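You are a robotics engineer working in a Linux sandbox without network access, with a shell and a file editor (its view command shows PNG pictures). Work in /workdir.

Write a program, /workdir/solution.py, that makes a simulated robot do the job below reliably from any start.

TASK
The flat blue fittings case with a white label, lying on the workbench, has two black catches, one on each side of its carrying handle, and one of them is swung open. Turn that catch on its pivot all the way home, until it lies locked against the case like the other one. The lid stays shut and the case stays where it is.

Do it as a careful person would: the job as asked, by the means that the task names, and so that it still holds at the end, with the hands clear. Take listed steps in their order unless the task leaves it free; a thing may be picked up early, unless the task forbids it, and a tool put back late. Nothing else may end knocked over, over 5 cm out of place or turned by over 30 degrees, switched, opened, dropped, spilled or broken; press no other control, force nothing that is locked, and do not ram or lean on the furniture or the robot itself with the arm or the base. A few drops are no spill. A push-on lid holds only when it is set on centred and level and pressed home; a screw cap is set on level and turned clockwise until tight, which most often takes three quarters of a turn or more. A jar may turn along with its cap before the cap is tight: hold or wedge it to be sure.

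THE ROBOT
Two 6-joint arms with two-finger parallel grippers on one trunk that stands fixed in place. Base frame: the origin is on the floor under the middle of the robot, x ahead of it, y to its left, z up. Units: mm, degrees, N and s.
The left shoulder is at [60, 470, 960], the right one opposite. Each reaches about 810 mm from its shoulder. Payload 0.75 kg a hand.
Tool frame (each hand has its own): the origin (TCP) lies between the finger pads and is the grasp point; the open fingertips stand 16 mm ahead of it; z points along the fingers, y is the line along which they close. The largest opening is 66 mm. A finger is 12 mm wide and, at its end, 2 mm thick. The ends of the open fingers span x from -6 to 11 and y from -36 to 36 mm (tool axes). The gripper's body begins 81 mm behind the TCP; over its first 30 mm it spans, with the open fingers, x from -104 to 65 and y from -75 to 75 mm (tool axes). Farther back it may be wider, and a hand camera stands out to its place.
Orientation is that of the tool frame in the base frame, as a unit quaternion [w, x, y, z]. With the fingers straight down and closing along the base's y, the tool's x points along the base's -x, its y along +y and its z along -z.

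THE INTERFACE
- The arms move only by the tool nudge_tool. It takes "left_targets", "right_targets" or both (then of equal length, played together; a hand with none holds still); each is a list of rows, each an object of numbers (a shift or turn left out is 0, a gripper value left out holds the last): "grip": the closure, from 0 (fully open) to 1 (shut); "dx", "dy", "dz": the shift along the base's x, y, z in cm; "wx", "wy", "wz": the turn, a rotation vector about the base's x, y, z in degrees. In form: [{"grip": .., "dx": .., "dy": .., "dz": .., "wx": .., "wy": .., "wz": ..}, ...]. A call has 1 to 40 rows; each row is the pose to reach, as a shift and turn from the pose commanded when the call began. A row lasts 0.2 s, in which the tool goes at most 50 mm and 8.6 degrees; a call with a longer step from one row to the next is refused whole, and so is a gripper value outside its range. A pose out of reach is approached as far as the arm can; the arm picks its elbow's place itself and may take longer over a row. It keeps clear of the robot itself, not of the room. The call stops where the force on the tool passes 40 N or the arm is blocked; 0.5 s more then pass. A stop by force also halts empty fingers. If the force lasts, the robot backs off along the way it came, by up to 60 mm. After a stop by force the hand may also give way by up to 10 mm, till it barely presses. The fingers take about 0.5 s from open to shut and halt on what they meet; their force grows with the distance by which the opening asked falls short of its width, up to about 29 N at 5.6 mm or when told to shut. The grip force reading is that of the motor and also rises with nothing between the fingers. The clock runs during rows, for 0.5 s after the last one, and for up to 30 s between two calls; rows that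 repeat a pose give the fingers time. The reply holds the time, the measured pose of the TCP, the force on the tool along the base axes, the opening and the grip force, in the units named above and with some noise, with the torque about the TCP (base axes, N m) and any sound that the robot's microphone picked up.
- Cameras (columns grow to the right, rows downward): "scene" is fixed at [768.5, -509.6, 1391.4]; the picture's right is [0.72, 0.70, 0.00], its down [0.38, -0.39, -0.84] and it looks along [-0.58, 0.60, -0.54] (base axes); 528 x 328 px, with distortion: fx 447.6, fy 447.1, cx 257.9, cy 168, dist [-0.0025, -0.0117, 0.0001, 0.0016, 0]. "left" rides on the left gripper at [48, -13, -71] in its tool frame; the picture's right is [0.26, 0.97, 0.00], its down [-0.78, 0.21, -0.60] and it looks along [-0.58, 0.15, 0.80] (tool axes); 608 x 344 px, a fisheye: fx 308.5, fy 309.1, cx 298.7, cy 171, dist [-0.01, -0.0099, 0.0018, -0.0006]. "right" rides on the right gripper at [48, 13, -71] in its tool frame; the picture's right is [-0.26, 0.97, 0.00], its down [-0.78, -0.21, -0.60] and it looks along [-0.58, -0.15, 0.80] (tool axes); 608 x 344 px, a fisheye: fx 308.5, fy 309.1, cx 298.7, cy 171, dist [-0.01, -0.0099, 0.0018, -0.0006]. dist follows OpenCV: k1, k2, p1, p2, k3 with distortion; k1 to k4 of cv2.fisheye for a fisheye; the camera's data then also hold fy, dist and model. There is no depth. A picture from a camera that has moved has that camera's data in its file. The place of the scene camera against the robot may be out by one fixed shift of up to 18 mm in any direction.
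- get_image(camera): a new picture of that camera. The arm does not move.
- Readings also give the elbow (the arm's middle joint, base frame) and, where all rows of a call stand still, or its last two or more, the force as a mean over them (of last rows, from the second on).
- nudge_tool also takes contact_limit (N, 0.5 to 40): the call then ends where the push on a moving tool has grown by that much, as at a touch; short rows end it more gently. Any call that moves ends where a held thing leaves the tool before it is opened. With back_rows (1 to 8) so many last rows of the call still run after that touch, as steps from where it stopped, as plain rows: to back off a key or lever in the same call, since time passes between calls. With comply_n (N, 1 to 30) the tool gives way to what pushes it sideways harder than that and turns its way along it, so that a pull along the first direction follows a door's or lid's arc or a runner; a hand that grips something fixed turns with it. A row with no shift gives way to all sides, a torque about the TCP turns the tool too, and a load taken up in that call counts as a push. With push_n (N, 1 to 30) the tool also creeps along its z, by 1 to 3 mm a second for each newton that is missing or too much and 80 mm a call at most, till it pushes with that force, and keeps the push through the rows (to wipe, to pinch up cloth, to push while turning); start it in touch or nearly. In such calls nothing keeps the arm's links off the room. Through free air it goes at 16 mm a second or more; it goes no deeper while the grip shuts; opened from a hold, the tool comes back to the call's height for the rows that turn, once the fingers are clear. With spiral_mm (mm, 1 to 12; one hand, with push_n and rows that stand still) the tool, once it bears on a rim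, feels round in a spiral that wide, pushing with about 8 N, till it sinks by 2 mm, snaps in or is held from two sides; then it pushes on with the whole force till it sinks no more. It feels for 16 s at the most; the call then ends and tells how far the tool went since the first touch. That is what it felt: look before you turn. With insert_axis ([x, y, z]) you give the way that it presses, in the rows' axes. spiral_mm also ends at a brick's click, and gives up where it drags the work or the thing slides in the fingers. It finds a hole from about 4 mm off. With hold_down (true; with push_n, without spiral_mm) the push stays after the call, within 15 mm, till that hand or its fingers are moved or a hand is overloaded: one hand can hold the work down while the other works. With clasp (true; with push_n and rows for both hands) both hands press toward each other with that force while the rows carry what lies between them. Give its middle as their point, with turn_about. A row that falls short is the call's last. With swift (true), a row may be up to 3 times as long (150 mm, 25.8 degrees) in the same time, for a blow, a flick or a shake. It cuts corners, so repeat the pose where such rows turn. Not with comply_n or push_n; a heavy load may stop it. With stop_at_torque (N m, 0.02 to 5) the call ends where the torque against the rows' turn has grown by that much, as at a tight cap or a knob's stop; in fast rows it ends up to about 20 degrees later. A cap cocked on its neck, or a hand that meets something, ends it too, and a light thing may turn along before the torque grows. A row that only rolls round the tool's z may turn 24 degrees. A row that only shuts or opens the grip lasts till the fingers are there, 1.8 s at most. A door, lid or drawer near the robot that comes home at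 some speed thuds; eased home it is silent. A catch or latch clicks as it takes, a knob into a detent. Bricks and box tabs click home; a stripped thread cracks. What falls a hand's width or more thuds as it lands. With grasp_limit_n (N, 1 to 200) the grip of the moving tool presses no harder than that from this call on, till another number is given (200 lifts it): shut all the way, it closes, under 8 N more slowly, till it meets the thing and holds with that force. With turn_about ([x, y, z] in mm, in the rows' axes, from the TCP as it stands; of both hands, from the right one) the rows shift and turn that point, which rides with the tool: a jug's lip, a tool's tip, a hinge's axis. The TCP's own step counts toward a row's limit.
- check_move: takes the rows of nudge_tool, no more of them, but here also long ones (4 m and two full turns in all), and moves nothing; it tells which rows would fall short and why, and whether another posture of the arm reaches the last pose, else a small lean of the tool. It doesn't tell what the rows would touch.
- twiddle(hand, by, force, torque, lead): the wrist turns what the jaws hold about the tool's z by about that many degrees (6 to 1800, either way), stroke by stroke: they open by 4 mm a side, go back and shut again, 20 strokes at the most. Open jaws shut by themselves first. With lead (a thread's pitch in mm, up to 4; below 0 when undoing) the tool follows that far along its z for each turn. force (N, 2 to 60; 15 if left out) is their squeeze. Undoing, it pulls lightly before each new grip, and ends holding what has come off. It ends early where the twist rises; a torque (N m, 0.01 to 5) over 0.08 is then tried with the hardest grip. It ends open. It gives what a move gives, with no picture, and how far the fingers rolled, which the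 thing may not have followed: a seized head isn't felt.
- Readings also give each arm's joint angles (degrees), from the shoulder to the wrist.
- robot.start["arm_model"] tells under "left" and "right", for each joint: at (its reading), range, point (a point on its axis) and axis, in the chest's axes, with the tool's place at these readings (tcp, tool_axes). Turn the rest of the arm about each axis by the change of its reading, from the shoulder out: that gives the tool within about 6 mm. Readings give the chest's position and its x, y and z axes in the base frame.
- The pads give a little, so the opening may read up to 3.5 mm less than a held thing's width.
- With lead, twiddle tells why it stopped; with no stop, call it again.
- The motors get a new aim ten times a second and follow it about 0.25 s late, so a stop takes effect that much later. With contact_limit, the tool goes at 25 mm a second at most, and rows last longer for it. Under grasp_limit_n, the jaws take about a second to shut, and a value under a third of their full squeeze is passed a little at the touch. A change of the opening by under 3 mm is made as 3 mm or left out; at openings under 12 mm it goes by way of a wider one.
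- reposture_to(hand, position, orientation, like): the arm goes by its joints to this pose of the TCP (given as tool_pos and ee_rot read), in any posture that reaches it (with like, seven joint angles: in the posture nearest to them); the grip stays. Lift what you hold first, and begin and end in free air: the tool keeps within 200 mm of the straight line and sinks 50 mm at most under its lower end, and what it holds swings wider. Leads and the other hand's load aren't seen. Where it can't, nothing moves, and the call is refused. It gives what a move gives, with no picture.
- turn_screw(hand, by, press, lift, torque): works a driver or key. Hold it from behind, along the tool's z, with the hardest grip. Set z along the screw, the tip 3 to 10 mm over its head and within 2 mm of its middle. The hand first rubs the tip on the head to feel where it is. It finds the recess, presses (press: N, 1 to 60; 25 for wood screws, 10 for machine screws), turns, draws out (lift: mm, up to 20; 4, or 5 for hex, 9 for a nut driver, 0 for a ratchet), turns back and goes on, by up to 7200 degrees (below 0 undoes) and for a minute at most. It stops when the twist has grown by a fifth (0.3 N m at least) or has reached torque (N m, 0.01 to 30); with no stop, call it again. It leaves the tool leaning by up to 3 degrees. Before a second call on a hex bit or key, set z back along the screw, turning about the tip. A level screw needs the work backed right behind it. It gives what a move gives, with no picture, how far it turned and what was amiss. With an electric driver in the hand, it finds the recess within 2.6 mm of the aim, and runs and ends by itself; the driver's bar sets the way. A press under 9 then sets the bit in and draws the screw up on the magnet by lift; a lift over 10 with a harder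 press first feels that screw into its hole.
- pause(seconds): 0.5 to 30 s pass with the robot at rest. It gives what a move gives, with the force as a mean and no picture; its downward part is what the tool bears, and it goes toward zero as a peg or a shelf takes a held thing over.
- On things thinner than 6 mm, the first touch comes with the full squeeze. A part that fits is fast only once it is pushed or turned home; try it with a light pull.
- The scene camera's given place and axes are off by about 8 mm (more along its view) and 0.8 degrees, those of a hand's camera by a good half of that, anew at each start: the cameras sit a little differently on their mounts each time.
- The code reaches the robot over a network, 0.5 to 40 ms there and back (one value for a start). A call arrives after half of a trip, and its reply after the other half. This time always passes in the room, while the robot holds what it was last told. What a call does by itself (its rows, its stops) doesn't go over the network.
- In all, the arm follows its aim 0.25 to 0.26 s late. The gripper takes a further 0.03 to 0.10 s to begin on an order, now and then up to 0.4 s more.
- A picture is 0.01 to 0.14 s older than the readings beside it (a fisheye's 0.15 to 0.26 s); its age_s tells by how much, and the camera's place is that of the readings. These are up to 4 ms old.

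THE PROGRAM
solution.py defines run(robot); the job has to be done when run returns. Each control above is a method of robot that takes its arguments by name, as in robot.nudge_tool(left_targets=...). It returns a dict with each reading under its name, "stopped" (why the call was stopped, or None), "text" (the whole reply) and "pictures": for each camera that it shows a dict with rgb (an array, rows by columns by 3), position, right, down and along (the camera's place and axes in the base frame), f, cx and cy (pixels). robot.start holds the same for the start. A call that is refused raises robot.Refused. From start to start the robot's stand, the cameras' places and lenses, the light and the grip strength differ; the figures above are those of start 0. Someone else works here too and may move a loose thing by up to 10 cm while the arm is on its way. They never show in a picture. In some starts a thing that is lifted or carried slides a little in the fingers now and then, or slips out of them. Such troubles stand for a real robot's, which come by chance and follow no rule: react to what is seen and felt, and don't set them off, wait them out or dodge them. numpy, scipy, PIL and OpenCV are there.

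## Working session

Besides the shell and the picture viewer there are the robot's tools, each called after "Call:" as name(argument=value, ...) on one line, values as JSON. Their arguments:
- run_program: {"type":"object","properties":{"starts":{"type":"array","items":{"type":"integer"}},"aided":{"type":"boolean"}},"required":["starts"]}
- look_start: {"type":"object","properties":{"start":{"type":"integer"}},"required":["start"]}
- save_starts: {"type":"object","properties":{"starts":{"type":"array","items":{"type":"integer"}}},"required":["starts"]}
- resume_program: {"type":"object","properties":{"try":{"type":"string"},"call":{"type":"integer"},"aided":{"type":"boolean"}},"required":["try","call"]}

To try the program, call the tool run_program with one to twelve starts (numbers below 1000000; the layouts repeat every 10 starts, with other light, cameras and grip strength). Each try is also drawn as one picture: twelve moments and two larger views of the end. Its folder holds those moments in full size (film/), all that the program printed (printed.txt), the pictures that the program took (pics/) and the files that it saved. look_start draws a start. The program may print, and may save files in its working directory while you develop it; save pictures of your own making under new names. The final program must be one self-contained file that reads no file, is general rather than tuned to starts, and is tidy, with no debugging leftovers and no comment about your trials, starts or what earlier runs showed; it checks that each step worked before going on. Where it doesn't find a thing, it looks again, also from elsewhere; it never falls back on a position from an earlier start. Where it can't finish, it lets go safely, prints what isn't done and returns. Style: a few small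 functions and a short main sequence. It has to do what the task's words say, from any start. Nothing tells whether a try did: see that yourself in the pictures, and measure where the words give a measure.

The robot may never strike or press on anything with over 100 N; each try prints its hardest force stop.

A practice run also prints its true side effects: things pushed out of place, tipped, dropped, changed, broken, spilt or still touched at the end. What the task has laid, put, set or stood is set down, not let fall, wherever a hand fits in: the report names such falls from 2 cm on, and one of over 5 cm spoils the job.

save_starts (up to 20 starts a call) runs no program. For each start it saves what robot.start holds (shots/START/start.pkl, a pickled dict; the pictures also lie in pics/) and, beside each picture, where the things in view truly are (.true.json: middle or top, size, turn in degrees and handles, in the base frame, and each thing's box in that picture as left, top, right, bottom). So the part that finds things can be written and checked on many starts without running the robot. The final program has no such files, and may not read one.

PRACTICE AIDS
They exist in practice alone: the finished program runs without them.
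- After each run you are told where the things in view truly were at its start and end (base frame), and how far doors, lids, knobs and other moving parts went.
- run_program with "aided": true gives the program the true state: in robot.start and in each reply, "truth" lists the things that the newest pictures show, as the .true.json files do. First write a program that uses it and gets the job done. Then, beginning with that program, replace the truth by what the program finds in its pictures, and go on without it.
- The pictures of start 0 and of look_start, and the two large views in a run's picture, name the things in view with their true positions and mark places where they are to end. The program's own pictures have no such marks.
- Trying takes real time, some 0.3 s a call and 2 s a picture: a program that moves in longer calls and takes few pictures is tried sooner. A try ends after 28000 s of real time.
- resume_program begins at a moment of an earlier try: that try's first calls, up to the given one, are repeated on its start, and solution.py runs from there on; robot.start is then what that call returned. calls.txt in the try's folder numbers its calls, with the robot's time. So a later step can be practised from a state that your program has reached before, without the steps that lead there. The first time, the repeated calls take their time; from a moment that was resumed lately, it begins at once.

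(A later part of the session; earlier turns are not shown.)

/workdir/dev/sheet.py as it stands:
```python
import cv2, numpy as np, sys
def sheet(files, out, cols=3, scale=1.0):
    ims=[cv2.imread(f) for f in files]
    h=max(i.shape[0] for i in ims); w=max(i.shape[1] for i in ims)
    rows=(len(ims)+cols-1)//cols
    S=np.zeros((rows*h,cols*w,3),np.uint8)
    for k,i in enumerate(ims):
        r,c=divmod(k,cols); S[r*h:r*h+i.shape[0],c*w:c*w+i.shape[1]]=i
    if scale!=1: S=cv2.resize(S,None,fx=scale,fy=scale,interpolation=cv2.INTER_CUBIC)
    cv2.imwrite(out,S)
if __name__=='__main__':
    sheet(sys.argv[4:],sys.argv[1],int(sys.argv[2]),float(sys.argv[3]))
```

Call:
resume_program(try="013_start4", call=33, aided=true)

```text
start 4: the program ran to its end; ended at 67 s after 16 calls; force stops 0; side effects: case copper is still touched; case copper lid is still touched; case copper catch left is still touched; picture: runs/014_start4/film.png
truly, at the start (base frame, mm): copper fittings case left catch middle [571.0, -50.0, 890.0], turned to 70.0 degrees (shut 0.0, open 70.0); copper fittings case right catch middle [588.0, -250.0, 913.0], turned to 0.0 degrees (shut 0.0, open 70.0); copper fittings case lid middle [708.0, -150.0, 923.0], turned to -0.0 degrees (shut 0.0, open 110.0); fittings case middle [687.0, -150.0, 887.0], turned -90.0 degrees; second clamp jaw middle [691.0, -387.0, 871.0], turned to -0.0 degrees (shut 0.0, open 36.0); aluminium foot block middle [650.0, 180.0, 870.0], turned -87.0 degrees; spring clamp middle [699.0, -416.0, 870.0], turned 2.0 degrees
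truly, at the end (base frame, mm): copper fittings case left catch middle [580.0, -31.0, 912.0], turned to 4.9 degrees (shut 0.0, open 70.0); copper fittings case right catch middle [568.0, -230.0, 913.0], turned to 0.0 degrees (shut 0.0, open 70.0); fittings case middle [675.0, -137.0, 887.0], turned -94.0 degrees; copper fittings case lid middle [695.0, -139.0, 923.0], turned to -0.0 degrees (shut 0.0, open 110.0); aluminium foot block middle [650.0, 180.0, 870.0], turned -87.0 degrees; spring clamp middle [873.0, -20.0, 870.0], turned -85.0 degrees; second clamp jaw middle [691.0, -387.0, 871.0], turned to -0.0 degrees (shut 0.0, open 36.0); aluminium foot block middle [650.0, 300.0, 870.0], turned -89.0 degrees; first clamp jaw middle [902.0, -11.0, 871.0], turned to -0.0 degrees (shut 0.0, open 36.0); spring clamp middle [699.0, -416.0, 870.0], turned 2.0 degrees; third clamp jaw middle [703.0, -480.0, 871.0], turned to -0.0 degrees (shut 0.0, open 36.0); drill chuck middle [910.0, 220.0, 1034.0], turned to 0.0 degrees (shut 0.0, open 360.0); pillar drill switch middle [840.0, 220.0, 1174.0], turned to -0.0 degrees (shut 0.0, open 44.0); spring clamp middle [788.0, 365.0, 870.0], turned -2.0 degrees; foam backer rod offcut middle [895.0, -370.0, 878.0]; drill quill middle [910.0, 220.0, 1094.0], slid to -0.0 (shut 0.0, open 50.0)
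truly, parts that move: copper fittings case left catch turns from 0 (shut) to 70 (open) degrees: 70 at the start, 4.8 to 70 on the way, 4.9 at the end; copper fittings case right catch turns from 0 (shut) to 70 (open) degrees: 0 at the start, 0 to 0 on the way, 0 at the end; copper fittings case lid turns from 0 (shut) to 110 (open) degrees: -0 at the start, -0 to -0 on the way, -0 at the end; second clamp jaw turns from 0 (shut) to 36 (open) degrees: -0 at the start, -0 to -0 on the way, -0 at the end; first clamp jaw turns from 0 (shut) to 36 (open) degrees: -0 at the start, -0 to -0 on the way, -0 at the end; second top drawer slides from 0 (shut) to 315 (open) mm: 0 at the start, 0 to 0 on the way, 0 at the end; vacuum pump switch turns from 0 (shut) to 44 (open) degrees: -0 at the start, -0 to -0 on the way, -0 at the end; third clamp jaw turns from 0 (shut) to 36 (open) degrees: -0 at the start, -0 to -0 on the way, -0 at the end
['stopped', 'text', 'time', 'left_tool_pos', 'left_ee_rot', 'left_wrist_force', 'left_ft_torque', 'left_width', 'left_grasp_force', 'left_joint angles', 'left_elbow', 'right_tool_pos', 'right_ee_rot', 'right_wrist_force', 'right_ft_torque', 'right_width', 'right_grasp_force', 'right_joint angles', 'right_elbow', "left joints allow a turn about the tool's z of", 'chest position', 'chest axes', 'truth', 'pictures', 'arm_model']
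0 [ 8.1  1.  32.1] [0.  6.5 0. ] ([688.0, -150.0, 887.0], -90.0) None
1 [-2.  -0.3 30.5] [-0.5 14.4  0. ] ([688.0, -150.0, 887.0], -90.0) None
2 [-6.  -1.5 30. ] [-0.9 22.9 -0.1] ([688.0, -150.0, 887.0], -90.0) None
3 [ 5.3  0.9 31.7] [-1.4 30.7 -0.1] ([688.0, -150.0, 887.0], -90.0) None
4 [-2.8  1.  25.7] [-12.1  41.6 -43. ] ([692.0, -149.0, 888.0], -91.0) None
5 [ 0.7 -1.7 16.4] [-12.1  41.2 -43.5] ([691.0, -149.0, 887.0], -91.0) None
6 [-4.3 -5.6 14.7] [-12.   41.2 -43.3] ([691.0, -149.0, 887.0], -91.0) None
7 [ 3.4 -6.9 15.9] [-12.2  42.3 -43.4] ([691.0, -148.0, 887.0], -91.0) None
8 [ 1.2 -6.5 15.2] [-12.4  50.5 -43.8] ([685.0, -143.0, 887.0], -91.0) None
9 [ -7.7 -11.   13.9] [-13.5  56.  -43.6] ([682.0, -140.0, 887.0], -92.0) None
10 [ 3.7 -9.3 16.2] [-13.9  57.8 -43.6] ([680.0, -139.0, 887.0], -92.0) None
11 [  0.8 -11.6  15.6] [-14.2  63.4 -43.7] ([676.0, -137.0, 887.0], -93.0) None
12 [ -4.1 -17.1  14.7] [-14.3  63.8 -43.8] ([676.0, -137.0, 887.0], -93.0) None
13 [  3.  -17.3  16. ] [-14.6  64.4 -43.6] ([675.0, -137.0, 887.0], -94.0) None
14 [ -1.  -21.7  16.8] [-14.5  64.6 -43.6] ([675.0, -137.0, 887.0], -94.0) None
15 [ -0.  -24.9  16.3] [-14.4  64.8 -43.7] ([675.0, -137.0, 887.0], -94.0) None
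```

```bash
cd /workdir; ls; ls dev runs; cat dev/core.py; cat dev/hand.py
```

```text
dev
pics
runs
shots
solution.py
start0
dev:
a.png
arm.py
b.png
ba.py
core.py
ex1.py
ex2.py
ex3.py
ex4.py
ex5.py
ex6.py
ex7.py
ex8.py
ex9.py
fing.py
fing2.py
fing3.py
hand.py
idf.py
lib.py
sheet.py
t1.py
vis.py

runs:
002_start1
003_start0
004_start0
005_start0
006_start4
007_start4
008_start4
009_start4
010_start4
011_start4
012_start4
013_start4
014_start4
from itertools import product
import pickle

import cv2
import numpy as np
from scipy.ndimage import map_coordinates
from scipy.optimize import least_squares
from scipy.spatial.transform import Rotation

BLUE, BLACK = 1, 2
PIVOT = np.array([-4.0, 100, 30])
FINGER = np.array([[18.5, 53.4, -29], [9.1, 34.7, 15.9], [9.1, 33, 15.9], [-0.6, 33, 15.3], [-18.8, 37.9, -36]])
CORNERS = np.array(list(product((-1.0, 1.0), repeat=3)))
BALL = np.array([v / np.linalg.norm(v) for v in product((-1, 0, 1), repeat=3) if any(v)])

def turn(v): return Rotation.from_rotvec(v, degrees=True).as_matrix()
def axes(pic): return np.array([pic['right'], pic['down'], pic['along']], float).T
def project(pic, c):
    r = np.hypot(c[..., 0], c[..., 1]) + 1e-9
    t = np.arctan2(r, c[..., 2])
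    if pic['model'] == 'fisheye':
        s = t * np.polyval([*pic['dist'][::-1], 1], t * t) / r
    else:
        t = np.tan(np.minimum(t, 1))
        s = t * np.polyval([*pic['dist'][1::-1], 1], t * t) / r
    return c[..., :2] * s[..., None] * [pic['f'], pic['fy']] + [pic['cx'], pic['cy']]
def sample(img, uv, order=1, cval=0): return map_coordinates(img, [uv[..., 1], uv[..., 0]], order=order, cval=cval)
def normals(pic, c, along):
    uv = project(pic, c); t = project(pic, c + 0.01 * along) - uv
    return uv, np.stack([t[:, 1], -t[:, 0]], 1) / (np.linalg.norm(t, axis=1)[:, None] + 1e-12)
def block(lo, hi, r=0):
    lo, hi = np.array(lo, float), np.array(hi, float)
    c = (lo + hi) / 2 + CORNERS * ((hi - lo) / 2 - r)
    return (c[:, None] + r * BALL).reshape(-1, 3) if r else c
def catch_parts(side, angle):
    shapes = block([-10.3, -18, -2], [-7, 18, 44]), block([-7, -18, 33], [0, 18, 37]), block([-3, -18, -3], [3, 18, 3], 1)
    return [(BLACK, v @ turn([0, -angle, 0]).T + PIVOT * [1, side, 1]) for v in shapes]
def case_parts(angles):
    parts = [(BLUE, block([0, -150, 0], [228, 150, 55], 7)), (BLUE, block([1, -152.5, 56], [227, 152.5, 70.4], 7))]
    bar = np.array([[-3, 45, 28.4], [-25, 45, 28.4], [-32, 42, 28.4], [-34.7, 35, 28.4]])
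    bar = np.vstack([bar, bar[::-1] * [1, -1, 1]])
    parts += [(BLACK, np.minimum(np.vstack([a + 6 * BALL, b + 6 * BALL]), [0, 99, 99])) for a, b in zip(bar, bar[1:])]
    return parts + [p for side, angle in angles.items() for p in catch_parts(side, angle)]
def draw(pic, parts, R, t):
    labels = np.zeros(pic['rgb'].shape[:2], np.uint8); edges = []
    for kind, v in parts:
        c = v @ R.T + t
        flat = c @ Rotation.align_vectors([[0, 0, 1]], [c.mean(0)])[0].as_matrix().T
        flat = flat[:, :2] / np.maximum(flat[:, 2:], 1)
        hull = cv2.convexHull(flat.astype(np.float32), returnPoints=False)[:, 0]
        X = np.vstack([np.linspace(v[i], v[j], min(150, int(100 * np.linalg.norm(flat[i] - flat[j])) + 1), endpoint=False) for i, j in zip(hull, np.roll(hull, -1))])
        cv2.fillPoly(labels, [np.round(16 * project(pic, X @ R.T + t)).astype(np.int32)], kind, shift=4)
        step = np.roll(X, -1, 0) - X; X = X + step / 2
        edges.append((np.full(len(X), kind), X, *normals(pic, X @ R.T + t, step @ R.T)))
    return labels, [np.concatenate(e) for e in zip(*edges)]
def blueness(pic):
    rgb = pic['rgb'].astype(np.float32)
    return cv2.GaussianBlur(rgb[..., 2] - rgb[..., 0], (0, 0), 0.8)
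def match_edges(pic, parts, R, t, reach, hidden):
    labels, (kind, X, uv, n) = draw(pic, parts, R, t)
    inside, outside = sample(labels, uv - 1.8 * n, 0, 9), sample(labels, uv + 2.2 * n, 0, 9)
    seen = (inside == kind) & (outside < kind) & (sample(hidden, uv, 0, 1) == 0)
    X, uv, n, outside = X[seen], uv[seen], n[seen], outside[seen]
    s = np.arange(-reach - 1, reach + 1.1, 0.5)
    profile = sample(blueness(pic), uv[:, None] + s[:, None] * n[:, None], cval=np.nan)
    rise = np.nan_to_num(profile[:, 4:] - profile[:, :-4]) * np.where(outside == BLUE, 1, -1)[:, None]
    at, top = rise.argmax(1), rise.max(1)
    w = np.maximum(rise - 0.6 * top[:, None], 0) * (abs(np.arange(rise.shape[1]) - at[:, None]) <= 4)
    off = (w * s[2:-2]).sum(1) / (w.sum(1) + 1e-9)
    good = (top > 6) & (at > 0) & (at < rise.shape[1] - 1)
    return X[good], (uv + off[:, None] * n)[good], n[good], len(X)
def slide(pic, parts, R, t, hidden, far=50):
    labels, _ = draw(pic, parts, R, t)
    ring = cv2.dilate(labels, np.ones((25, 25), np.uint8)) > 0
    pattern = np.where(labels == BLUE, 1.0, -1.0 * ring).astype(np.float32)
    blue = np.clip((blueness(pic) - 20) / 20, -1, 1) * (hidden == 0)
    score = cv2.matchTemplate(np.pad(blue, far), pattern, cv2.TM_CCORR)
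    du, dv = np.array(cv2.minMaxLoc(score)[3]) - far
    Q = turn(np.degrees([-dv / pic['f'], du / pic['f'], 0]))
    return Q @ R, Q @ t
def fit_pose(pic, parts, R, t, hidden, reaches=(14, 10, 6, 4, 3, 3)):
    for reach in reaches:
        X, uv, n, total = match_edges(pic, parts, R, t, reach, hidden)
        def misfit(x):
            return np.r_[((project(pic, X @ (R @ turn(x[:3])).T + t + x[3:]) - uv) * n).sum(1), 0.5 * x[:3], 0.1 * x[3:]]
        best = least_squares(misfit, np.zeros(6), loss='cauchy', f_scale=reach / 4)
        R, t = R @ turn(best.x[:3]), t + best.x[3:]
    return R, t, (abs(best.fun[:-6]) < 1.2).sum(), total
def finger_outline():
    X = np.vstack([np.linspace(FINGER[i], FINGER[i + 1], n) for i, n in ((0, 20), (2, 10), (3, 20))])
    along = np.repeat(np.diff(FINGER, axis=0)[[0, 2, 3]], (20, 10, 20), 0)
    return np.vstack([X, X * [1, -1, 1]]), np.vstack([along, along * [1, -1, 1]])
def find_mount(pics, C, c):
    X, along = finger_outline(); pic = pics[0]
    smooth = [cv2.GaussianBlur(np.sqrt(p['rgb'].astype(np.float32)), (0, 0), 1) for p in pics]
    grads = [np.stack([cv2.Sobel(s, -1, 1, 0), cv2.Sobel(s, -1, 0, 1)], -1) for s in smooth]
    for step, half in ((1.25, 14), (0.25, 6)):
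        n = normals(pic, (X - c) @ C, along @ C)[1]
        tries = c + step * np.array(list(product(range(-half, half + 1), repeat=3)))
        u, v = np.moveaxis(np.round(project(pic, (X - tries[:, None]) @ C)).astype(int), -1, 0)
        u, v = np.clip(u, 0, smooth[0].shape[1] - 1), np.clip(v, 0, smooth[0].shape[0] - 1)
        edge = np.array([np.linalg.norm((g[v, u] * n[:, None]).sum(-1), axis=-1) for g in grads])
        score = (edge / (edge + 3)).mean((0, 2)); c = tries[score.argmax()]
    return c, score.max()
def finger_mask(pic, C, c, grip=0):
    body = np.vstack([FINGER, [[23, 36, -42], [23, 66, -42], [18, 36, -66], [18, 70, -66], [-25, 38, -62]]]) - [0, 33 * grip, 0]
    tip = np.vstack([FINGER, [[18, 36, -29]]]) - [0, 33 * grip, 0]
    root = np.array([[18, 36, -29], [18.5, 54, -29], [26, 36, -43], [26, 62, -43], [22, 38, -62], [22, 70, -62], [-19, 38, -36], [-25, 38, -62]]) - [0, 33 * grip, 0]
    labels, _ = draw(pic, [(1, v * [1, s, 1]) for v in (tip, root) for s in (1, -1)], C.T, -C.T @ c)
    return cv2.dilate(labels, np.ones((11, 11), np.uint8))

TIP = np.array([0, 0, 15.5])
LOG = []; MOVES = []
def pointing(az, pitch): return turn([0, 0, az]) @ turn([0, pitch - 90, 0]) @ np.diag([-1.0, 1, -1])
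def thing(r, name):
    for t in r.get('truth', []):
        if t['name'].endswith(name): return t
class Hand:
    def __init__(s, robot, side):
        s.robot, s.side, s.reply, s.grip = robot, side, robot.start, 0
        pic = robot.start['pictures'][side]
        s.C, s.c = s.R.T @ axes(pic), s.R.T @ (pic['position'] - s.reply[side + '_tool_pos'])
        s.pics = [pic]; s.cR = s.R; s.cp = s.tip
    @property
    def R(s): return Rotation.from_quat(np.roll(s.reply[s.side + '_ee_rot'], -1)).as_matrix()
    @property
    def tip(s): return s.reply[s.side + '_tool_pos'] + s.R @ TIP
    @property
    def F(s): return np.array(s.reply.get(s.side + '_mean force', s.reply[s.side + '_wrist_force']))
    def move(s, d, w=(0, 0, 0), grip=None, step=25, still=1, **kw):
        d, w = np.array(d, float), np.array(w, float)
        s.grip = s.grip if grip is None else grip
        n = int(max(np.linalg.norm(d) / step, np.linalg.norm(w) / 7)) + 1
        rows = [dict(zip(('dx', 'dy', 'dz', 'wx', 'wy', 'wz', 'grip'), map(float, np.r_[d / 10 * k / n, w * k / n, s.grip]))) for k in [*range(1, n + 1)] + [n] * still]
        s.reply = r = s.robot.nudge_tool(**{s.side + '_targets': rows}, **kw)
        s.cp = s.cp + d
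        if r['stopped']: s.cp, s.cR = s.tip, s.R
        s.note(r); return r
    def note(s, r):
        MOVES.append(dict(side=s.side, cp=s.cp - s.cR @ TIP, cR=s.cR, **{k: v for k, v in r.items() if k not in ('pictures', 'truth')}))
        c = thing(r, 'left catch'); k = thing(r, 'fittings case'); o = 'right' if s.side == 'left' else 'left'
        rel = np.round(s.in_case(), 1) if hasattr(s, 'origin') else None
        print(s.side[0], r['time'], 'rel', rel, 'lag', np.round(s.tip - s.cp, 1), 'F', round(np.linalg.norm(s.F)), 'rtz', np.round([s.F @ s.radial(), np.cross(s.radial(), s.F)[2], s.F[2]], 1), 'q5', r[s.side + '_joint angles'][5], 'w', r[s.side + '_width'], r[s.side + '_grasp_force'], '|', c and c['now'], k and (k['centre'][:2], k['yaw']), r['stopped'] or '', 'REACH' if 'out of reach' in r['text'] else '', 'other', np.round(np.linalg.norm(r[o + '_wrist_force'])), {k: v for k, v in r.items() if 'sound' in k or 'hear' in k or 'press' in k})
    def goto(s, p, R=None, **kw):
        R = s.cR if R is None else R
        d = (p - R @ TIP) - (s.cp - s.cR @ TIP); w = Rotation.from_matrix(R @ s.cR.T).as_rotvec(degrees=True)
        s.cp = p - d; s.cR = R
        return s.move(d, w, **kw)
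    def in_case(s): return s.H.T @ (s.tip - s.origin)
    def at(s, q): return s.origin + s.H @ q
    def settle(s, q, tol=2.5, tries=4, **kw):
        for _ in range(tries):
            e = s.at(q) - s.tip
            if np.linalg.norm(e) < tol: break
            s.move(e, **kw)
    def look(s, angles, update=True):
        r = s.robot.get_image(camera=s.side); pic = r['pictures'][s.side]
        if s.grip == 0 and len(s.pics) < 3:
            s.pics.append(pic); s.c, sc = find_mount(s.pics, s.C, s.c); print('mount', s.c.round(1), sc)
        A = axes(pic); hid = finger_mask(pic, s.C, s.c, s.grip); P = case_parts(angles)
        tipcam = s.C.T @ (TIP - s.c)
        R, t = A.T @ s.H, tipcam + A.T @ (s.origin - s.tip)
        LOG.append(dict(pic=pic, R=R, t=t, hid=hid, C=s.C, c=s.c, grip=s.grip, truth=r.get('truth'), tip=s.tip, side=s.side))
        R, t = slide(pic, P, R, t, hid); R, t, k, n = fit_pose(pic, P, R, t, hid)
        q = R.T @ (tipcam - t); W = A @ R
        H = turn([0, 0, np.degrees(np.arctan2(W[1, 0] - W[0, 1], W[0, 0] + W[1, 1]))])
        print('  LOOK', s.side, k, n, 'tip in case', q.round(1), 'diff to expected', (q - s.in_case()).round(1), 'origin', (s.tip - H @ q).round(1), 'rot', Rotation.from_matrix(W).as_rotvec(degrees=True).round(1))
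        if update: s.H, s.origin = H, s.tip - H @ q
    def linkage(s, q):
        m = s.robot.start['arm_model'][s.side]; R, t, joints = np.eye(3), np.zeros(3), []
        for axis, point, by in zip(m['axis'], m['point'], q - m['at']):
            axis, point = R @ axis, R @ point + t; joints.append((axis, point))
            Q = turn(axis * by); R, t = Q @ R, Q @ (t - point) + point
        tcp = R @ m['tcp'] + t
        return tcp, R, np.array([np.cross(a, tcp + 15 * s.R[:, 2] - p) / 1000 for a, p in joints])
    def load(s, f, still=2):
        "adds f to the force that the tool puts on what it touches"
        q = np.array(s.reply[s.side + '_joint angles'])
        step = np.degrees(s.linkage(q)[2] @ f / STIFF)
        if not hasattr(s, 'qc'): s.qc = q
        (p0, R0, _), (p1, R1, _) = s.linkage(s.qc), s.linkage(s.qc + step); s.qc = s.qc + step
        R = R1 @ R0.T @ s.cR
        return s.goto(s.cp - s.cR @ TIP + p1 - p0 + R @ TIP, R, step=4, still=still)
    def aim(s, q, tol=1.5, tries=4, **kw):
        "sideways by the wrist, forward by the arm"
        for _ in range(tries):
            e = s.at(q) - s.tip
            if np.linalg.norm(e) < tol: break
            w = np.degrees(np.cross(s.R[:, 2], e) / 215)
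            s.goto(s.cp + e, turn(w) @ s.cR, step=8, **kw)
    def tilt(s, q, **kw):
        e = s.at(q) - s.tip; z = s.R[:, 2]; e = e - (e @ z) * z
        s.goto(s.cp + e, turn(np.degrees(np.cross(z, e) / 215)) @ s.cR, step=8, **kw)
    def radial(s):
        r = (s.tip - s.robot.start['arm_model'][s.side]['point'][0]) * [1, 1, 0]; return r / np.linalg.norm(r)
STIFF = np.array([95, 200, 1, 230, 25, 70, 15.])
```

```bash
cd /workdir; cat dev/ex9.py; echo ------; cat dev/ex8.py; ls runs/014_start4 runs/014_start4/film; tail -60 runs/014_start4/printed.txt
```

```text
def run(robot):
    np.set_printoptions(suppress=True)
    a=Hand(robot,'right'); l=Hand(robot,'left')
    l.move([-30,80,30])
    a.origin=np.array(thing(robot.start,'left catch')['pivot'])-PIVOT; a.H=np.eye(3)
    ang={1:70,-1:0}
    P=PIVOT
    a.goto(a.at(P+[-120,-30,90]),pointing(5,30)); a.look(ang)
    a.goto(a.at(P+[-90,-8,25]),pointing(5,25)); a.look(ang)
    a.goto(a.at(P+[-70,-4,8]),grip=1); a.aim(P+[-62,-3,2],tries=2); a.look(ang)
    a.aim(P+[-50,-1,-4],tries=1); a.aim(P+[-39,0,-8],tries=2)
    for q in ([-37,0,6],[-30,0,20],[-21,0,32],[-17,0,37]):
        a.tilt(P+q)
    ang={1:5,-1:0}
    a.look(ang)
    a.goto(a.at([-60,70,125]),pointing(10,35))
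    a.goto(a.at([16,0,105]),pointing(12,36)); a.settle([20,0,85],tries=2)
    for i in range(12):
        z=a.tip[2]; r=a.move([0,0,-5])
        if z-a.tip[2]<1.5 and a.F[2]>7: break
    for i in range(8):
        a.load(np.array([0,0,-min(5,31-a.F[2])]))
        if a.F[2]>28: break
    l.origin,l.H=a.origin,a.H; l.reply=a.reply
    R=pointing(-30,28)@turn([0,0,-7])
    Y=turn([0,0,-3.7])@R[:,1]; T=np.array([-18.5,152.5-33*Y[1],67])+[33*Y[0],0,33*Y[2]]
    print('T',T,R[:,1])
    l.goto(l.at(T-110*R[:,2]),R); l.look(ang)
    l.goto(l.at(T-55*R[:,2])); l.look(ang)
    l.aim(T-20*R[:,2],tries=2); l.look(ang)
    l.aim(T-2*R[:,2],tries=2); l.look(ang,False)
    for w in (62,58,54,50,46,42):
        r=l.move([0,0,0],grip=1-w/66,still=0)
        if 'click' in r['text']: break
    l.look({1:0,-1:0},False)
    l.move([0,0,0],grip=0,still=0); l.move(-50*R[:,2]); l.look({1:0,-1:0},False)
    pickle.dump(MOVES,open('moves.pkl','wb'))
    pickle.dump(LOG,open('log.pkl','wb'))
------
def run(robot):
    np.set_printoptions(suppress=True)
    a=Hand(robot,'right'); l=Hand(robot,'left')
    l.move([-30,80,30])
    a.origin=np.array(thing(robot.start,'left catch')['pivot'])-PIVOT; a.H=np.eye(3)
    ang={1:70,-1:0}
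    P=PIVOT
    a.goto(a.at(P+[-120,-30,90]),pointing(8,30)); a.look(ang)
    a.goto(a.at(P+[-90,-8,25]),pointing(8,25)); a.look(ang)
    a.goto(a.at(P+[-70,-4,8]),grip=1); a.aim(P+[-62,-3,2],tries=2); a.look(ang)
    a.aim(P+[-50,-1,-4],tries=1); a.aim(P+[-38,0,-8],tries=2)
    for q in ([-35,0,6],[-28,0,20],[-20,0,32],[-16,0,37]):
        a.tilt(P+q)
    a.look({1:5,-1:0})
    a.move([-30,-20,25]); a.move([0,0,45])
    z=pointing(50,40)[:,2]; c=np.array([.863,-.231,.449]); c-=(c@z)*z; c/=np.linalg.norm(c)
    R=a.H@np.c_[np.cross(-c,z),-c,z]
    w=36
    Lq=np.array([16,95,70.4])
    T=Lq-c*w/2-a.H.T@R@[9.1,0,.4]
    a.goto(a.at(T+[-15,-15,45]),R,grip=0); a.look({1:5,-1:0})
    a.goto(a.at(T+[-5,-5,20]),grip=1-w/66); a.look({1:5,-1:0})
    a.settle(T+[0,0,8],tries=2); a.look({1:5,-1:0})
    for i in range(6):
        e=a.at(T)-a.tip
        a.move([e[0]*.7,e[1]*.7,-4],step=4)
        if a.F[2]>9 and a.in_case()[2]<T[2]+4: break
    a.look({1:5,-1:0},False)
    for i in range(4):
        e=a.F-(6*a.radial()+[0,0,24])
        a.load(e*min(.8,5/np.linalg.norm(e)))
    for w in (32,28,24,20,16):
        r=a.move([0,0,0],grip=1-w/66,still=3)
        if 'click' in r['text']: print(r['text']); break
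    a.look({1:0,-1:0},False)
    pickle.dump(MOVES,open('moves.pkl','wb'))
    pickle.dump(LOG,open('log.pkl','wb'))
runs/014_start4:
calls.txt
film
film.png
printed.txt
solution.py

runs/014_start4/film:
00_0s.png
01_7s.png
02_12s.png
03_18s.png
04_23s.png
05_30s.png
06_42s.png
07_47s.png
08_54s.png
09_60s.png
10_66s.png
11_67s.png
['stopped', 'text', 'time', 'left_tool_pos', 'left_ee_rot', 'left_wrist_force', 'left_ft_torque', 'left_width', 'left_grasp_force', 'left_joint angles', 'left_elbow', 'right_tool_pos', 'right_ee_rot', 'right_wrist_force', 'right_ft_torque', 'right_width', 'right_grasp_force', 'right_joint angles', 'right_elbow', "left joints allow a turn about the tool's z of", 'chest position', 'chest axes', 'truth', 'pictures', 'arm_model']
0 [ 8.1  1.  32.1] [0.  6.5 0. ] ([688.0, -150.0, 887.0], -90.0) None
1 [-2.  -0.3 30.5] [-0.5 14.4  0. ] ([688.0, -150.0, 887.0], -90.0) None
2 [-6.  -1.5 30. ] [-0.9 22.9 -0.1] ([688.0, -150.0, 887.0], -90.0) None
3 [ 5.3  0.9 31.7] [-1.4 30.7 -0.1] ([688.0, -150.0, 887.0], -90.0) None
4 [-2.8  1.  25.7] [-12.1  41.6 -43. ] ([692.0, -149.0, 888.0], -91.0) None
5 [ 0.7 -1.7 16.4] [-12.1  41.2 -43.5] ([691.0, -149.0, 887.0], -91.0) None
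6 [-4.3 -5.6 14.7] [-12.   41.2 -43.3] ([691.0, -149.0, 887.0], -91.0) None
7 [ 3.4 -6.9 15.9] [-12.2  42.3 -43.4] ([691.0, -148.0, 887.0], -91.0) None
8 [ 1.2 -6.5 15.2] [-12.4  50.5 -43.8] ([685.0, -143.0, 887.0], -91.0) None
9 [ -7.7 -11.   13.9] [-13.5  56.  -43.6] ([682.0, -140.0, 887.0], -92.0) None
10 [ 3.7 -9.3 16.2] [-13.9  57.8 -43.6] ([680.0, -139.0, 887.0], -92.0) None
11 [  0.8 -11.6  15.6] [-14.2  63.4 -43.7] ([676.0, -137.0, 887.0], -93.0) None
12 [ -4.1 -17.1  14.7] [-14.3  63.8 -43.8] ([676.0, -137.0, 887.0], -93.0) None
13 [  3.  -17.3  16. ] [-14.6  64.4 -43.6] ([675.0, -137.0, 887.0], -94.0) None
14 [ -1.  -21.7  16.8] [-14.5  64.6 -43.6] ([675.0, -137.0, 887.0], -94.0) None
15 [ -0.  -24.9  16.3] [-14.4  64.8 -43.7] ([675.0, -137.0, 887.0], -94.0) None
```

View /workdir/runs/014_start4/film.png

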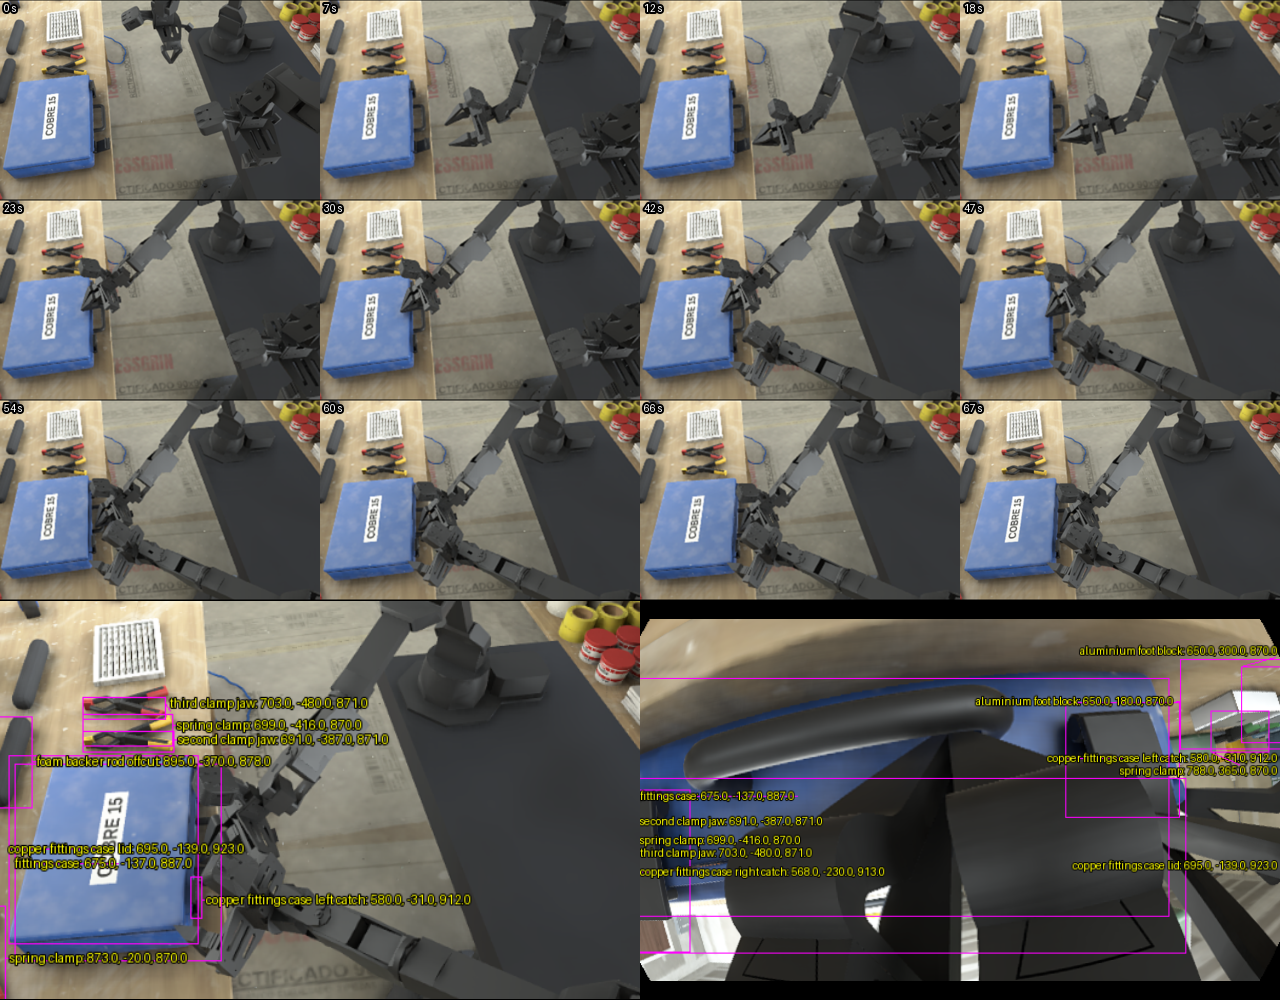

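```bash
cd /workdir; python3 -c "
from PIL import Image
for n in ['05_30s','06_42s','07_47s','08_54s']:
    im=Image.open('runs/014_start4/film/%s.png'%n); print(im.size)
"; python3 dev/sheet.py dev/a.png 2 1.2 runs/014_start4/film/05_30s.png runs/014_start4/film/06_42s.png runs/014_start4/film/07_47s.png runs/014_start4/film/08_54s.png; cat runs/013_start4/printed.txt | cut -c1-260; cat runs/014_start4/solution.py | tail -22
```

```text
(640, 400)
(640, 400)
(640, 400)
(640, 400)
l 1.6 rel None lag [ 2.  -4.  -1.6] F 17 rtz [15.6 -1.4  5.4] q5 96.7 w 66.0 0.1 | 70.0 ([687.0, -150.0], -90.0)   other 1.0 {}
r 4.1 rel [-123.2   68.8  123.7] lag [ 0.8 -1.2  3.7] F 6 rtz [-0.2  0.2  5.7] q5 46.7 w 66.0 0.1 | 70.0 ([687.0, -150.0], -90.0)   other 14.0 {}
mount [ 47.1  11.6 -75.5] 0.7440709504840626
  LOOK right 285 404 tip in case [-120.2   63.1  124.8] diff to expected [ 3.  -5.7  1.1] origin [ 599.2 -139.9  858.9] rot [-0.9 -0.6  2.1]
r 6.6 rel [-99.4  87.5  52.8] lag [-5.2 -4.7 -2.2] F 18 rtz [-16.6  -4.5   4.2] q5 46.2 w 66.0 0.1 | 70.0 ([687.0, -150.0], -90.0)   other 12.0 {}
mount [ 47.1  11.6 -75.5] 0.7225111366895983
  LOOK right 442 520 tip in case [-99.2  88.5  54.1] diff to expected [0.2 1.1 1.3] origin [ 599.2 -140.9  857.5] rot [-1.  -0.5  2.1]
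r 9.0 rel [-79.4  93.   36.5] lag [-5.3 -3.2 -1.5] F 18 rtz [-17.   -2.    4.9] q5 45.0 w 0.0 20.5 | 70.0 ([687.0, -150.0], -90.0)   other 10.0 {}
r 10.2 rel [-64.7  98.1  31.2] lag [-4.  -2.  -2.3] F 15 rtz [-14.7  -1.8   3.8] q5 43.8 w 0.0 20.2 | 70.0 ([687.0, -150.0], -90.0)   other 10.0 {}
r 11.1 rel [-64.4  98.2  31.4] lag [-2.4 -0.7 -2.9] F 6 rtz [-6.  -0.9  2.2] q5 43.8 w 0.0 20.2 | 70.0 ([687.0, -150.0], -90.0)   other 10.0 {}
  LOOK right 377 438 tip in case [-64.6  99.9  31.2] diff to expected [-0.3  1.7 -0.1] origin [ 599.7 -142.4  857.7] rot [-1.  -0.7  2.2]
r 12.3 rel [-55.4  96.7  27.7] lag [-3.8 -3.1 -1.2] F 19 rtz [-18.4  -4.2   3.4] q5 43.5 w 0.0 20.6 | 70.0 ([687.0, -150.0], -90.0)   other 9.0 {}
r 13.5 rel [-43.4  99.6  22.3] lag [-4.2 -3.5 -1. ] F 19 rtz [-18.5  -3.6   4.2] q5 42.3 w 0.0 21.0 | 70.0 ([687.0, -150.0], -90.0)   other 9.0 {}
r 14.6 rel [-39.  102.8  31.4] lag [-5.4 -0.9 -4.1] F 12 rtz [-10.9  -2.4   4.1] q5 42.9 w 0.0 20.8 | 62.7 ([688.0, -150.0], -90.0)   other 9.0 {}
r 16.0 rel [-31.2  99.7  48.5] lag [-4.8 -1.3 -4.8] F 20 rtz [-18.5  -4.7   5.1] q5 45.9 w 0.0 20.5 | 33.6 ([688.0, -150.0], -90.0)   other 8.0 {}
r 17.1 rel [-26.3  99.8  63.5] lag [-4.1 -1.4 -3.9] F 19 rtz [-17.7  -4.3   5.8] q5 48.0 w 0.0 19.9 | 16.3 ([688.0, -150.0], -90.0)   other 7.0 {}
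r 18.0 rel [-24.8 100.9  68. ] lag [-3.6 -0.2 -3.9] F 12 rtz [-11.1  -2.1   4.3] q5 48.4 w 0.0 21.2 | 5.5 ([688.0, -150.0], -90.0)   other 8.0 {}
  LOOK right 373 496 tip in case [-25.6 100.7  68.1] diff to expected [-0.8 -0.1  0.1] origin [ 598.9 -142.7  857.6] rot [-1.2 -0.6  1.3]
r 19.8 rel [-63.7  68.4 100.3] lag [ -3.6  -1.7 -24.7] F 10 rtz [ 6.9  1.8 -6.5] q5 38.8 w 0.0 20.6 | 5.5 ([688.0, -150.0], -90.0)   other 7.0 {}
r 21.5 rel [ 12.9  -3.3 101.3] lag [-3.  -3.4 -3.7] F 18 rtz [-18.2  -0.6   0. ] q5 26.9 w 0.0 20.3 | 5.5 ([688.0, -150.0], -90.0)   other 7.0 {}
r 22.4 rel [18.2  0.4 85.2] lag [-4.8 -3.  -3.5] F 18 rtz [-18.1  -1.8   2.8] q5 25.9 w 0.0 20.9 | 5.5 ([688.0, -150.0], -90.0)   other 7.0 {}
r 23.4 rel [20.   0.8 83.4] lag [-3.  -2.6 -0.3] F 9 rtz [-7.9 -0.   4.3] q5 25.4 w 0.0 20.9 | 5.5 ([688.0, -150.0], -90.0)   other 7.0 {}
r 24.3 rel [21.4  1.5 81.4] lag [-1.6 -1.9  2.8] F 7 rtz [-4.4 -0.2  5.1] q5 25.0 w 0.0 20.4 | 5.5 ([688.0, -150.0], -90.0)   other 6.0 {}
r 25.2 rel [22.7  2.8 81.4] lag [-0.4 -0.5  7.7] F 7 rtz [-1.7  0.8  7. ] q5 24.5 w 0.0 20.2 | 5.5 ([688.0, -150.0], -90.0)   other 6.0 {}
r 26.2 rel [23.7  3.5 81.4] lag [ 0.6  0.2 12.7] F 9 rtz [0.4 0.  9. ] q5 24.0 w 0.0 20.2 | 5.5 ([688.0, -150.0], -90.0)   other 5.0 {}
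r 27.9 rel [23.3  5.1 81.1] lag [ 3.2  4.2 28.2] F 17 rtz [ 8.8  2.9 13.8] q5 23.4 w 0.0 20.6 | 5.5 ([688.0, -150.0], -90.0)   other 6.0 {}
r 29.7 rel [22.6  4.6 80.9] lag [ 5.8  6.3 43.6] F 19 rtz [ 3.5  1.5 18.7] q5 23.5 w 0.0 20.5 | 5.5 ([688.0, -150.0], -90.0)   other 5.0 {}
r 31.4 rel [22.5  3.9 80.6] lag [ 9.3  8.4 58.8] F 26 rtz [ 5.2  0.6 25.3] q5 23.6 w 0.0 20.2 | 5.5 ([688.0, -150.0], -90.0)   other 5.0 {}
r 33.1 rel [21.6  4.1 80.6] lag [12.5 11.7 74. ] F 33 rtz [ 7.6  3.  31.7] q5 23.6 w 0.0 20.7 | 5.5 ([688.0, -150.0], -90.0)   other 4.0 {}
T [ -1.89739907 124.20257137  63.44905997] [ 0.44672413  0.88817728 -0.10760424]
l 36.5 rel [-89.  175.9 114.1] lag [-3.   3.1 -1. ] F 15 rtz [-14.4  -0.3   4.1] q5 17.2 w 66.0 0.1 | 5.5 ([688.0, -150.0], -90.0)   other 32.0 {}
mount [ 45.4  -9.3 -65.7] 0.7512019765221564
  LOOK left 216 302 tip in case [-105.3  163.9  117.3] diff to expected [-16.3 -12.    3.1] origin [ 619.8 -126.9  854.5] rot [-3.2  3.2  3.1]
l 38.7 rel [-46.7 151.   87.2] lag [-2.8  2.4 -2.1] F 17 rtz [-16.4   0.    4.9] q5 13.5 w 66.0 0.1 | 5.5 ([688.0, -150.0], -90.0)   other 31.0 {}
mount [ 45.4  -9.3 -65.7] 0.7584161296238926
  LOOK left 260 392 tip in case [-45.5 154.2  84.5] diff to expected [ 1.2  3.2 -2.6] origin [ 619.9 -129.8  857.1] rot [-3.6  3.4  3.5]
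l 41.7 rel [-17.2 134.   70. ] lag [-2.9  3.4 -4.9] F 18 rtz [-16.2   1.1   7.1] q5 12.9 w 66.0 0.0 | 5.5 ([688.0, -150.0], -90.0)   other 30.0 {}
l 42.8 rel [-16.  132.6  73.2] lag [-1.7  3.1 -4.5] F 10 rtz [-8.5  0.   4.8] q5 12.5 w 66.0 0.2 | 5.5 ([688.0, -150.0], -90.0)   other 31.0 {}
  LOOK left 257 359 tip in case [-15.9 134.   73.3] diff to expected [0.1 1.3 0.1] origin [ 619.5 -131.2  857. ] rot [-3.8  4.   3.3]
l 44.2 rel [ -6.  123.5  64.6] lag [-4.1  1.3 -4.3] F 19 rtz [-17.6   3.4   5.7] q5 12.7 w 66.0 0.0 | 5.5 ([688.0, -150.0], -90.0)   other 31.0 {}
l 45.2 rel [ -3.1 124.9  64.1] lag [-3.8  1.2 -4.6] F 20 rtz [-18.3   3.3   7. ] q5 13.2 w 66.0 0.1 | 5.3 ([688.0, -150.0], -90.0)   other 31.0 {}
  LOOK left 283 391 tip in case [ -2.3 125.8  64.1] diff to expected [ 0.8  0.9 -0.1] origin [ 618.4 -132.1  857. ] rot [-3.7  3.8  3.2]
l 46.2 rel [ -4.2 123.4  64.2] lag [-4.8 -0.4 -4.5] F 17 rtz [-15.1   1.4   6.5] q5 13.2 w 62.4 0.6 | 5.2 ([688.0, -150.0], -90.0)   other 31.0 {}
l 47.0 rel [ -4.2 123.9  63.8] lag [-4.8  0.1 -4.9] F 16 rtz [-15.    1.4   5.9] q5 13.4 w 60.1 4.9 | 4.7 ([688.0, -150.0], -90.0)   other 31.0 {}
l 47.7 rel [ -3.7 124.9  63.5] lag [-4.4  1.1 -5.2] F 18 rtz [-16.5   1.6   5.7] q5 13.5 w 56.4 7.1 | 4.4 ([689.0, -150.0], -91.0)   other 31.0 {}
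l 48.6 rel [ -3.  125.6  63. ] lag [-3.8  1.9 -5.8] F 22 rtz [-20.8   2.7   6.6] q5 13.8 w 52.8 6.5 | 4.5 ([690.0, -151.0], -91.0)   other 31.0 {}
l 49.6 rel [ -1.6 126.8  63.1] lag [-2.4  3.2 -5.6] F 18 rtz [-16.4   0.5   6.4] q5 13.6 w 48.5 6.8 | 4.5 ([692.0, -153.0], -91.0)   other 31.0 {}
l 50.5 rel [ -1.2 127.5  62.6] lag [-2.1  3.9 -6.1] F 20 rtz [-18.9   2.4   6.4] q5 13.6 w 44.6 5.6 | 4.7 ([693.0, -154.0], -91.0)   other 31.0 {}
  LOOK left 258 414 tip in case [ -6.  131.3  62.9] diff to expected [-4.8  3.8  0.3] origin [ 622.1 -134.9  856.7] rot [-3.9  3.1  2.3]
l 51.6 rel [ -0.2 126.6  65. ] lag [-1.   3.1 -3.7] F 10 rtz [-8.7  1.1  4.9] q5 13.4 w 65.3 0.1 | 5.5 ([693.0, -154.0], -91.0)   other 32.0 {}
l 52.7 rel [-35.8 149.8  65.6] lag [  0.4   2.1 -26.6] F 21 rtz [18.7 -1.1 -9.3] q5 13.4 w 65.3 0.2 | 5.5 ([693.0, -154.0], -91.0)   other 32.0 {}
  LOOK left 311 483 tip in case [-42.8 150.2  66.8] diff to expected [-7.1  0.4  1.2] origin [ 624.1 -132.   855.8] rot [-3.5  3.3  2.4]
import numpy as np
def thing(r, name):
    for t in r.get('truth', []):
        if t['name'].endswith(name): return t
def run(robot):
    r=robot.start; print([k for k in r])
    p=np.array(r['right_tool_pos']); rad=(p-[60,-470,0])*[1,1,0]; L=np.linalg.norm(rad); rad/=L; tan=np.array([-rad[1],rad[0],0])
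    for i in range(16):
        d=tan*8-rad*(8*8*(i+.5)/L)
        row=dict(dx=d[0]/10,dy=d[1]/10,wz=float(np.degrees(8/L)))
        r=robot.nudge_tool(right_targets=[{k:v/2 for k,v in row.items()}]+[row]*4)
        F=np.array(r['right_mean force']); k=thing(r,'fittings case'); q=np.array(r['right_tool_pos'])-p
        print(i,np.round([F@rad,F@tan,F[2]],1),np.round([q@rad,q@tan,q[2]],1),k and (k['centre'],k['yaw']),r['stopped'])
        if r['stopped']: break
```

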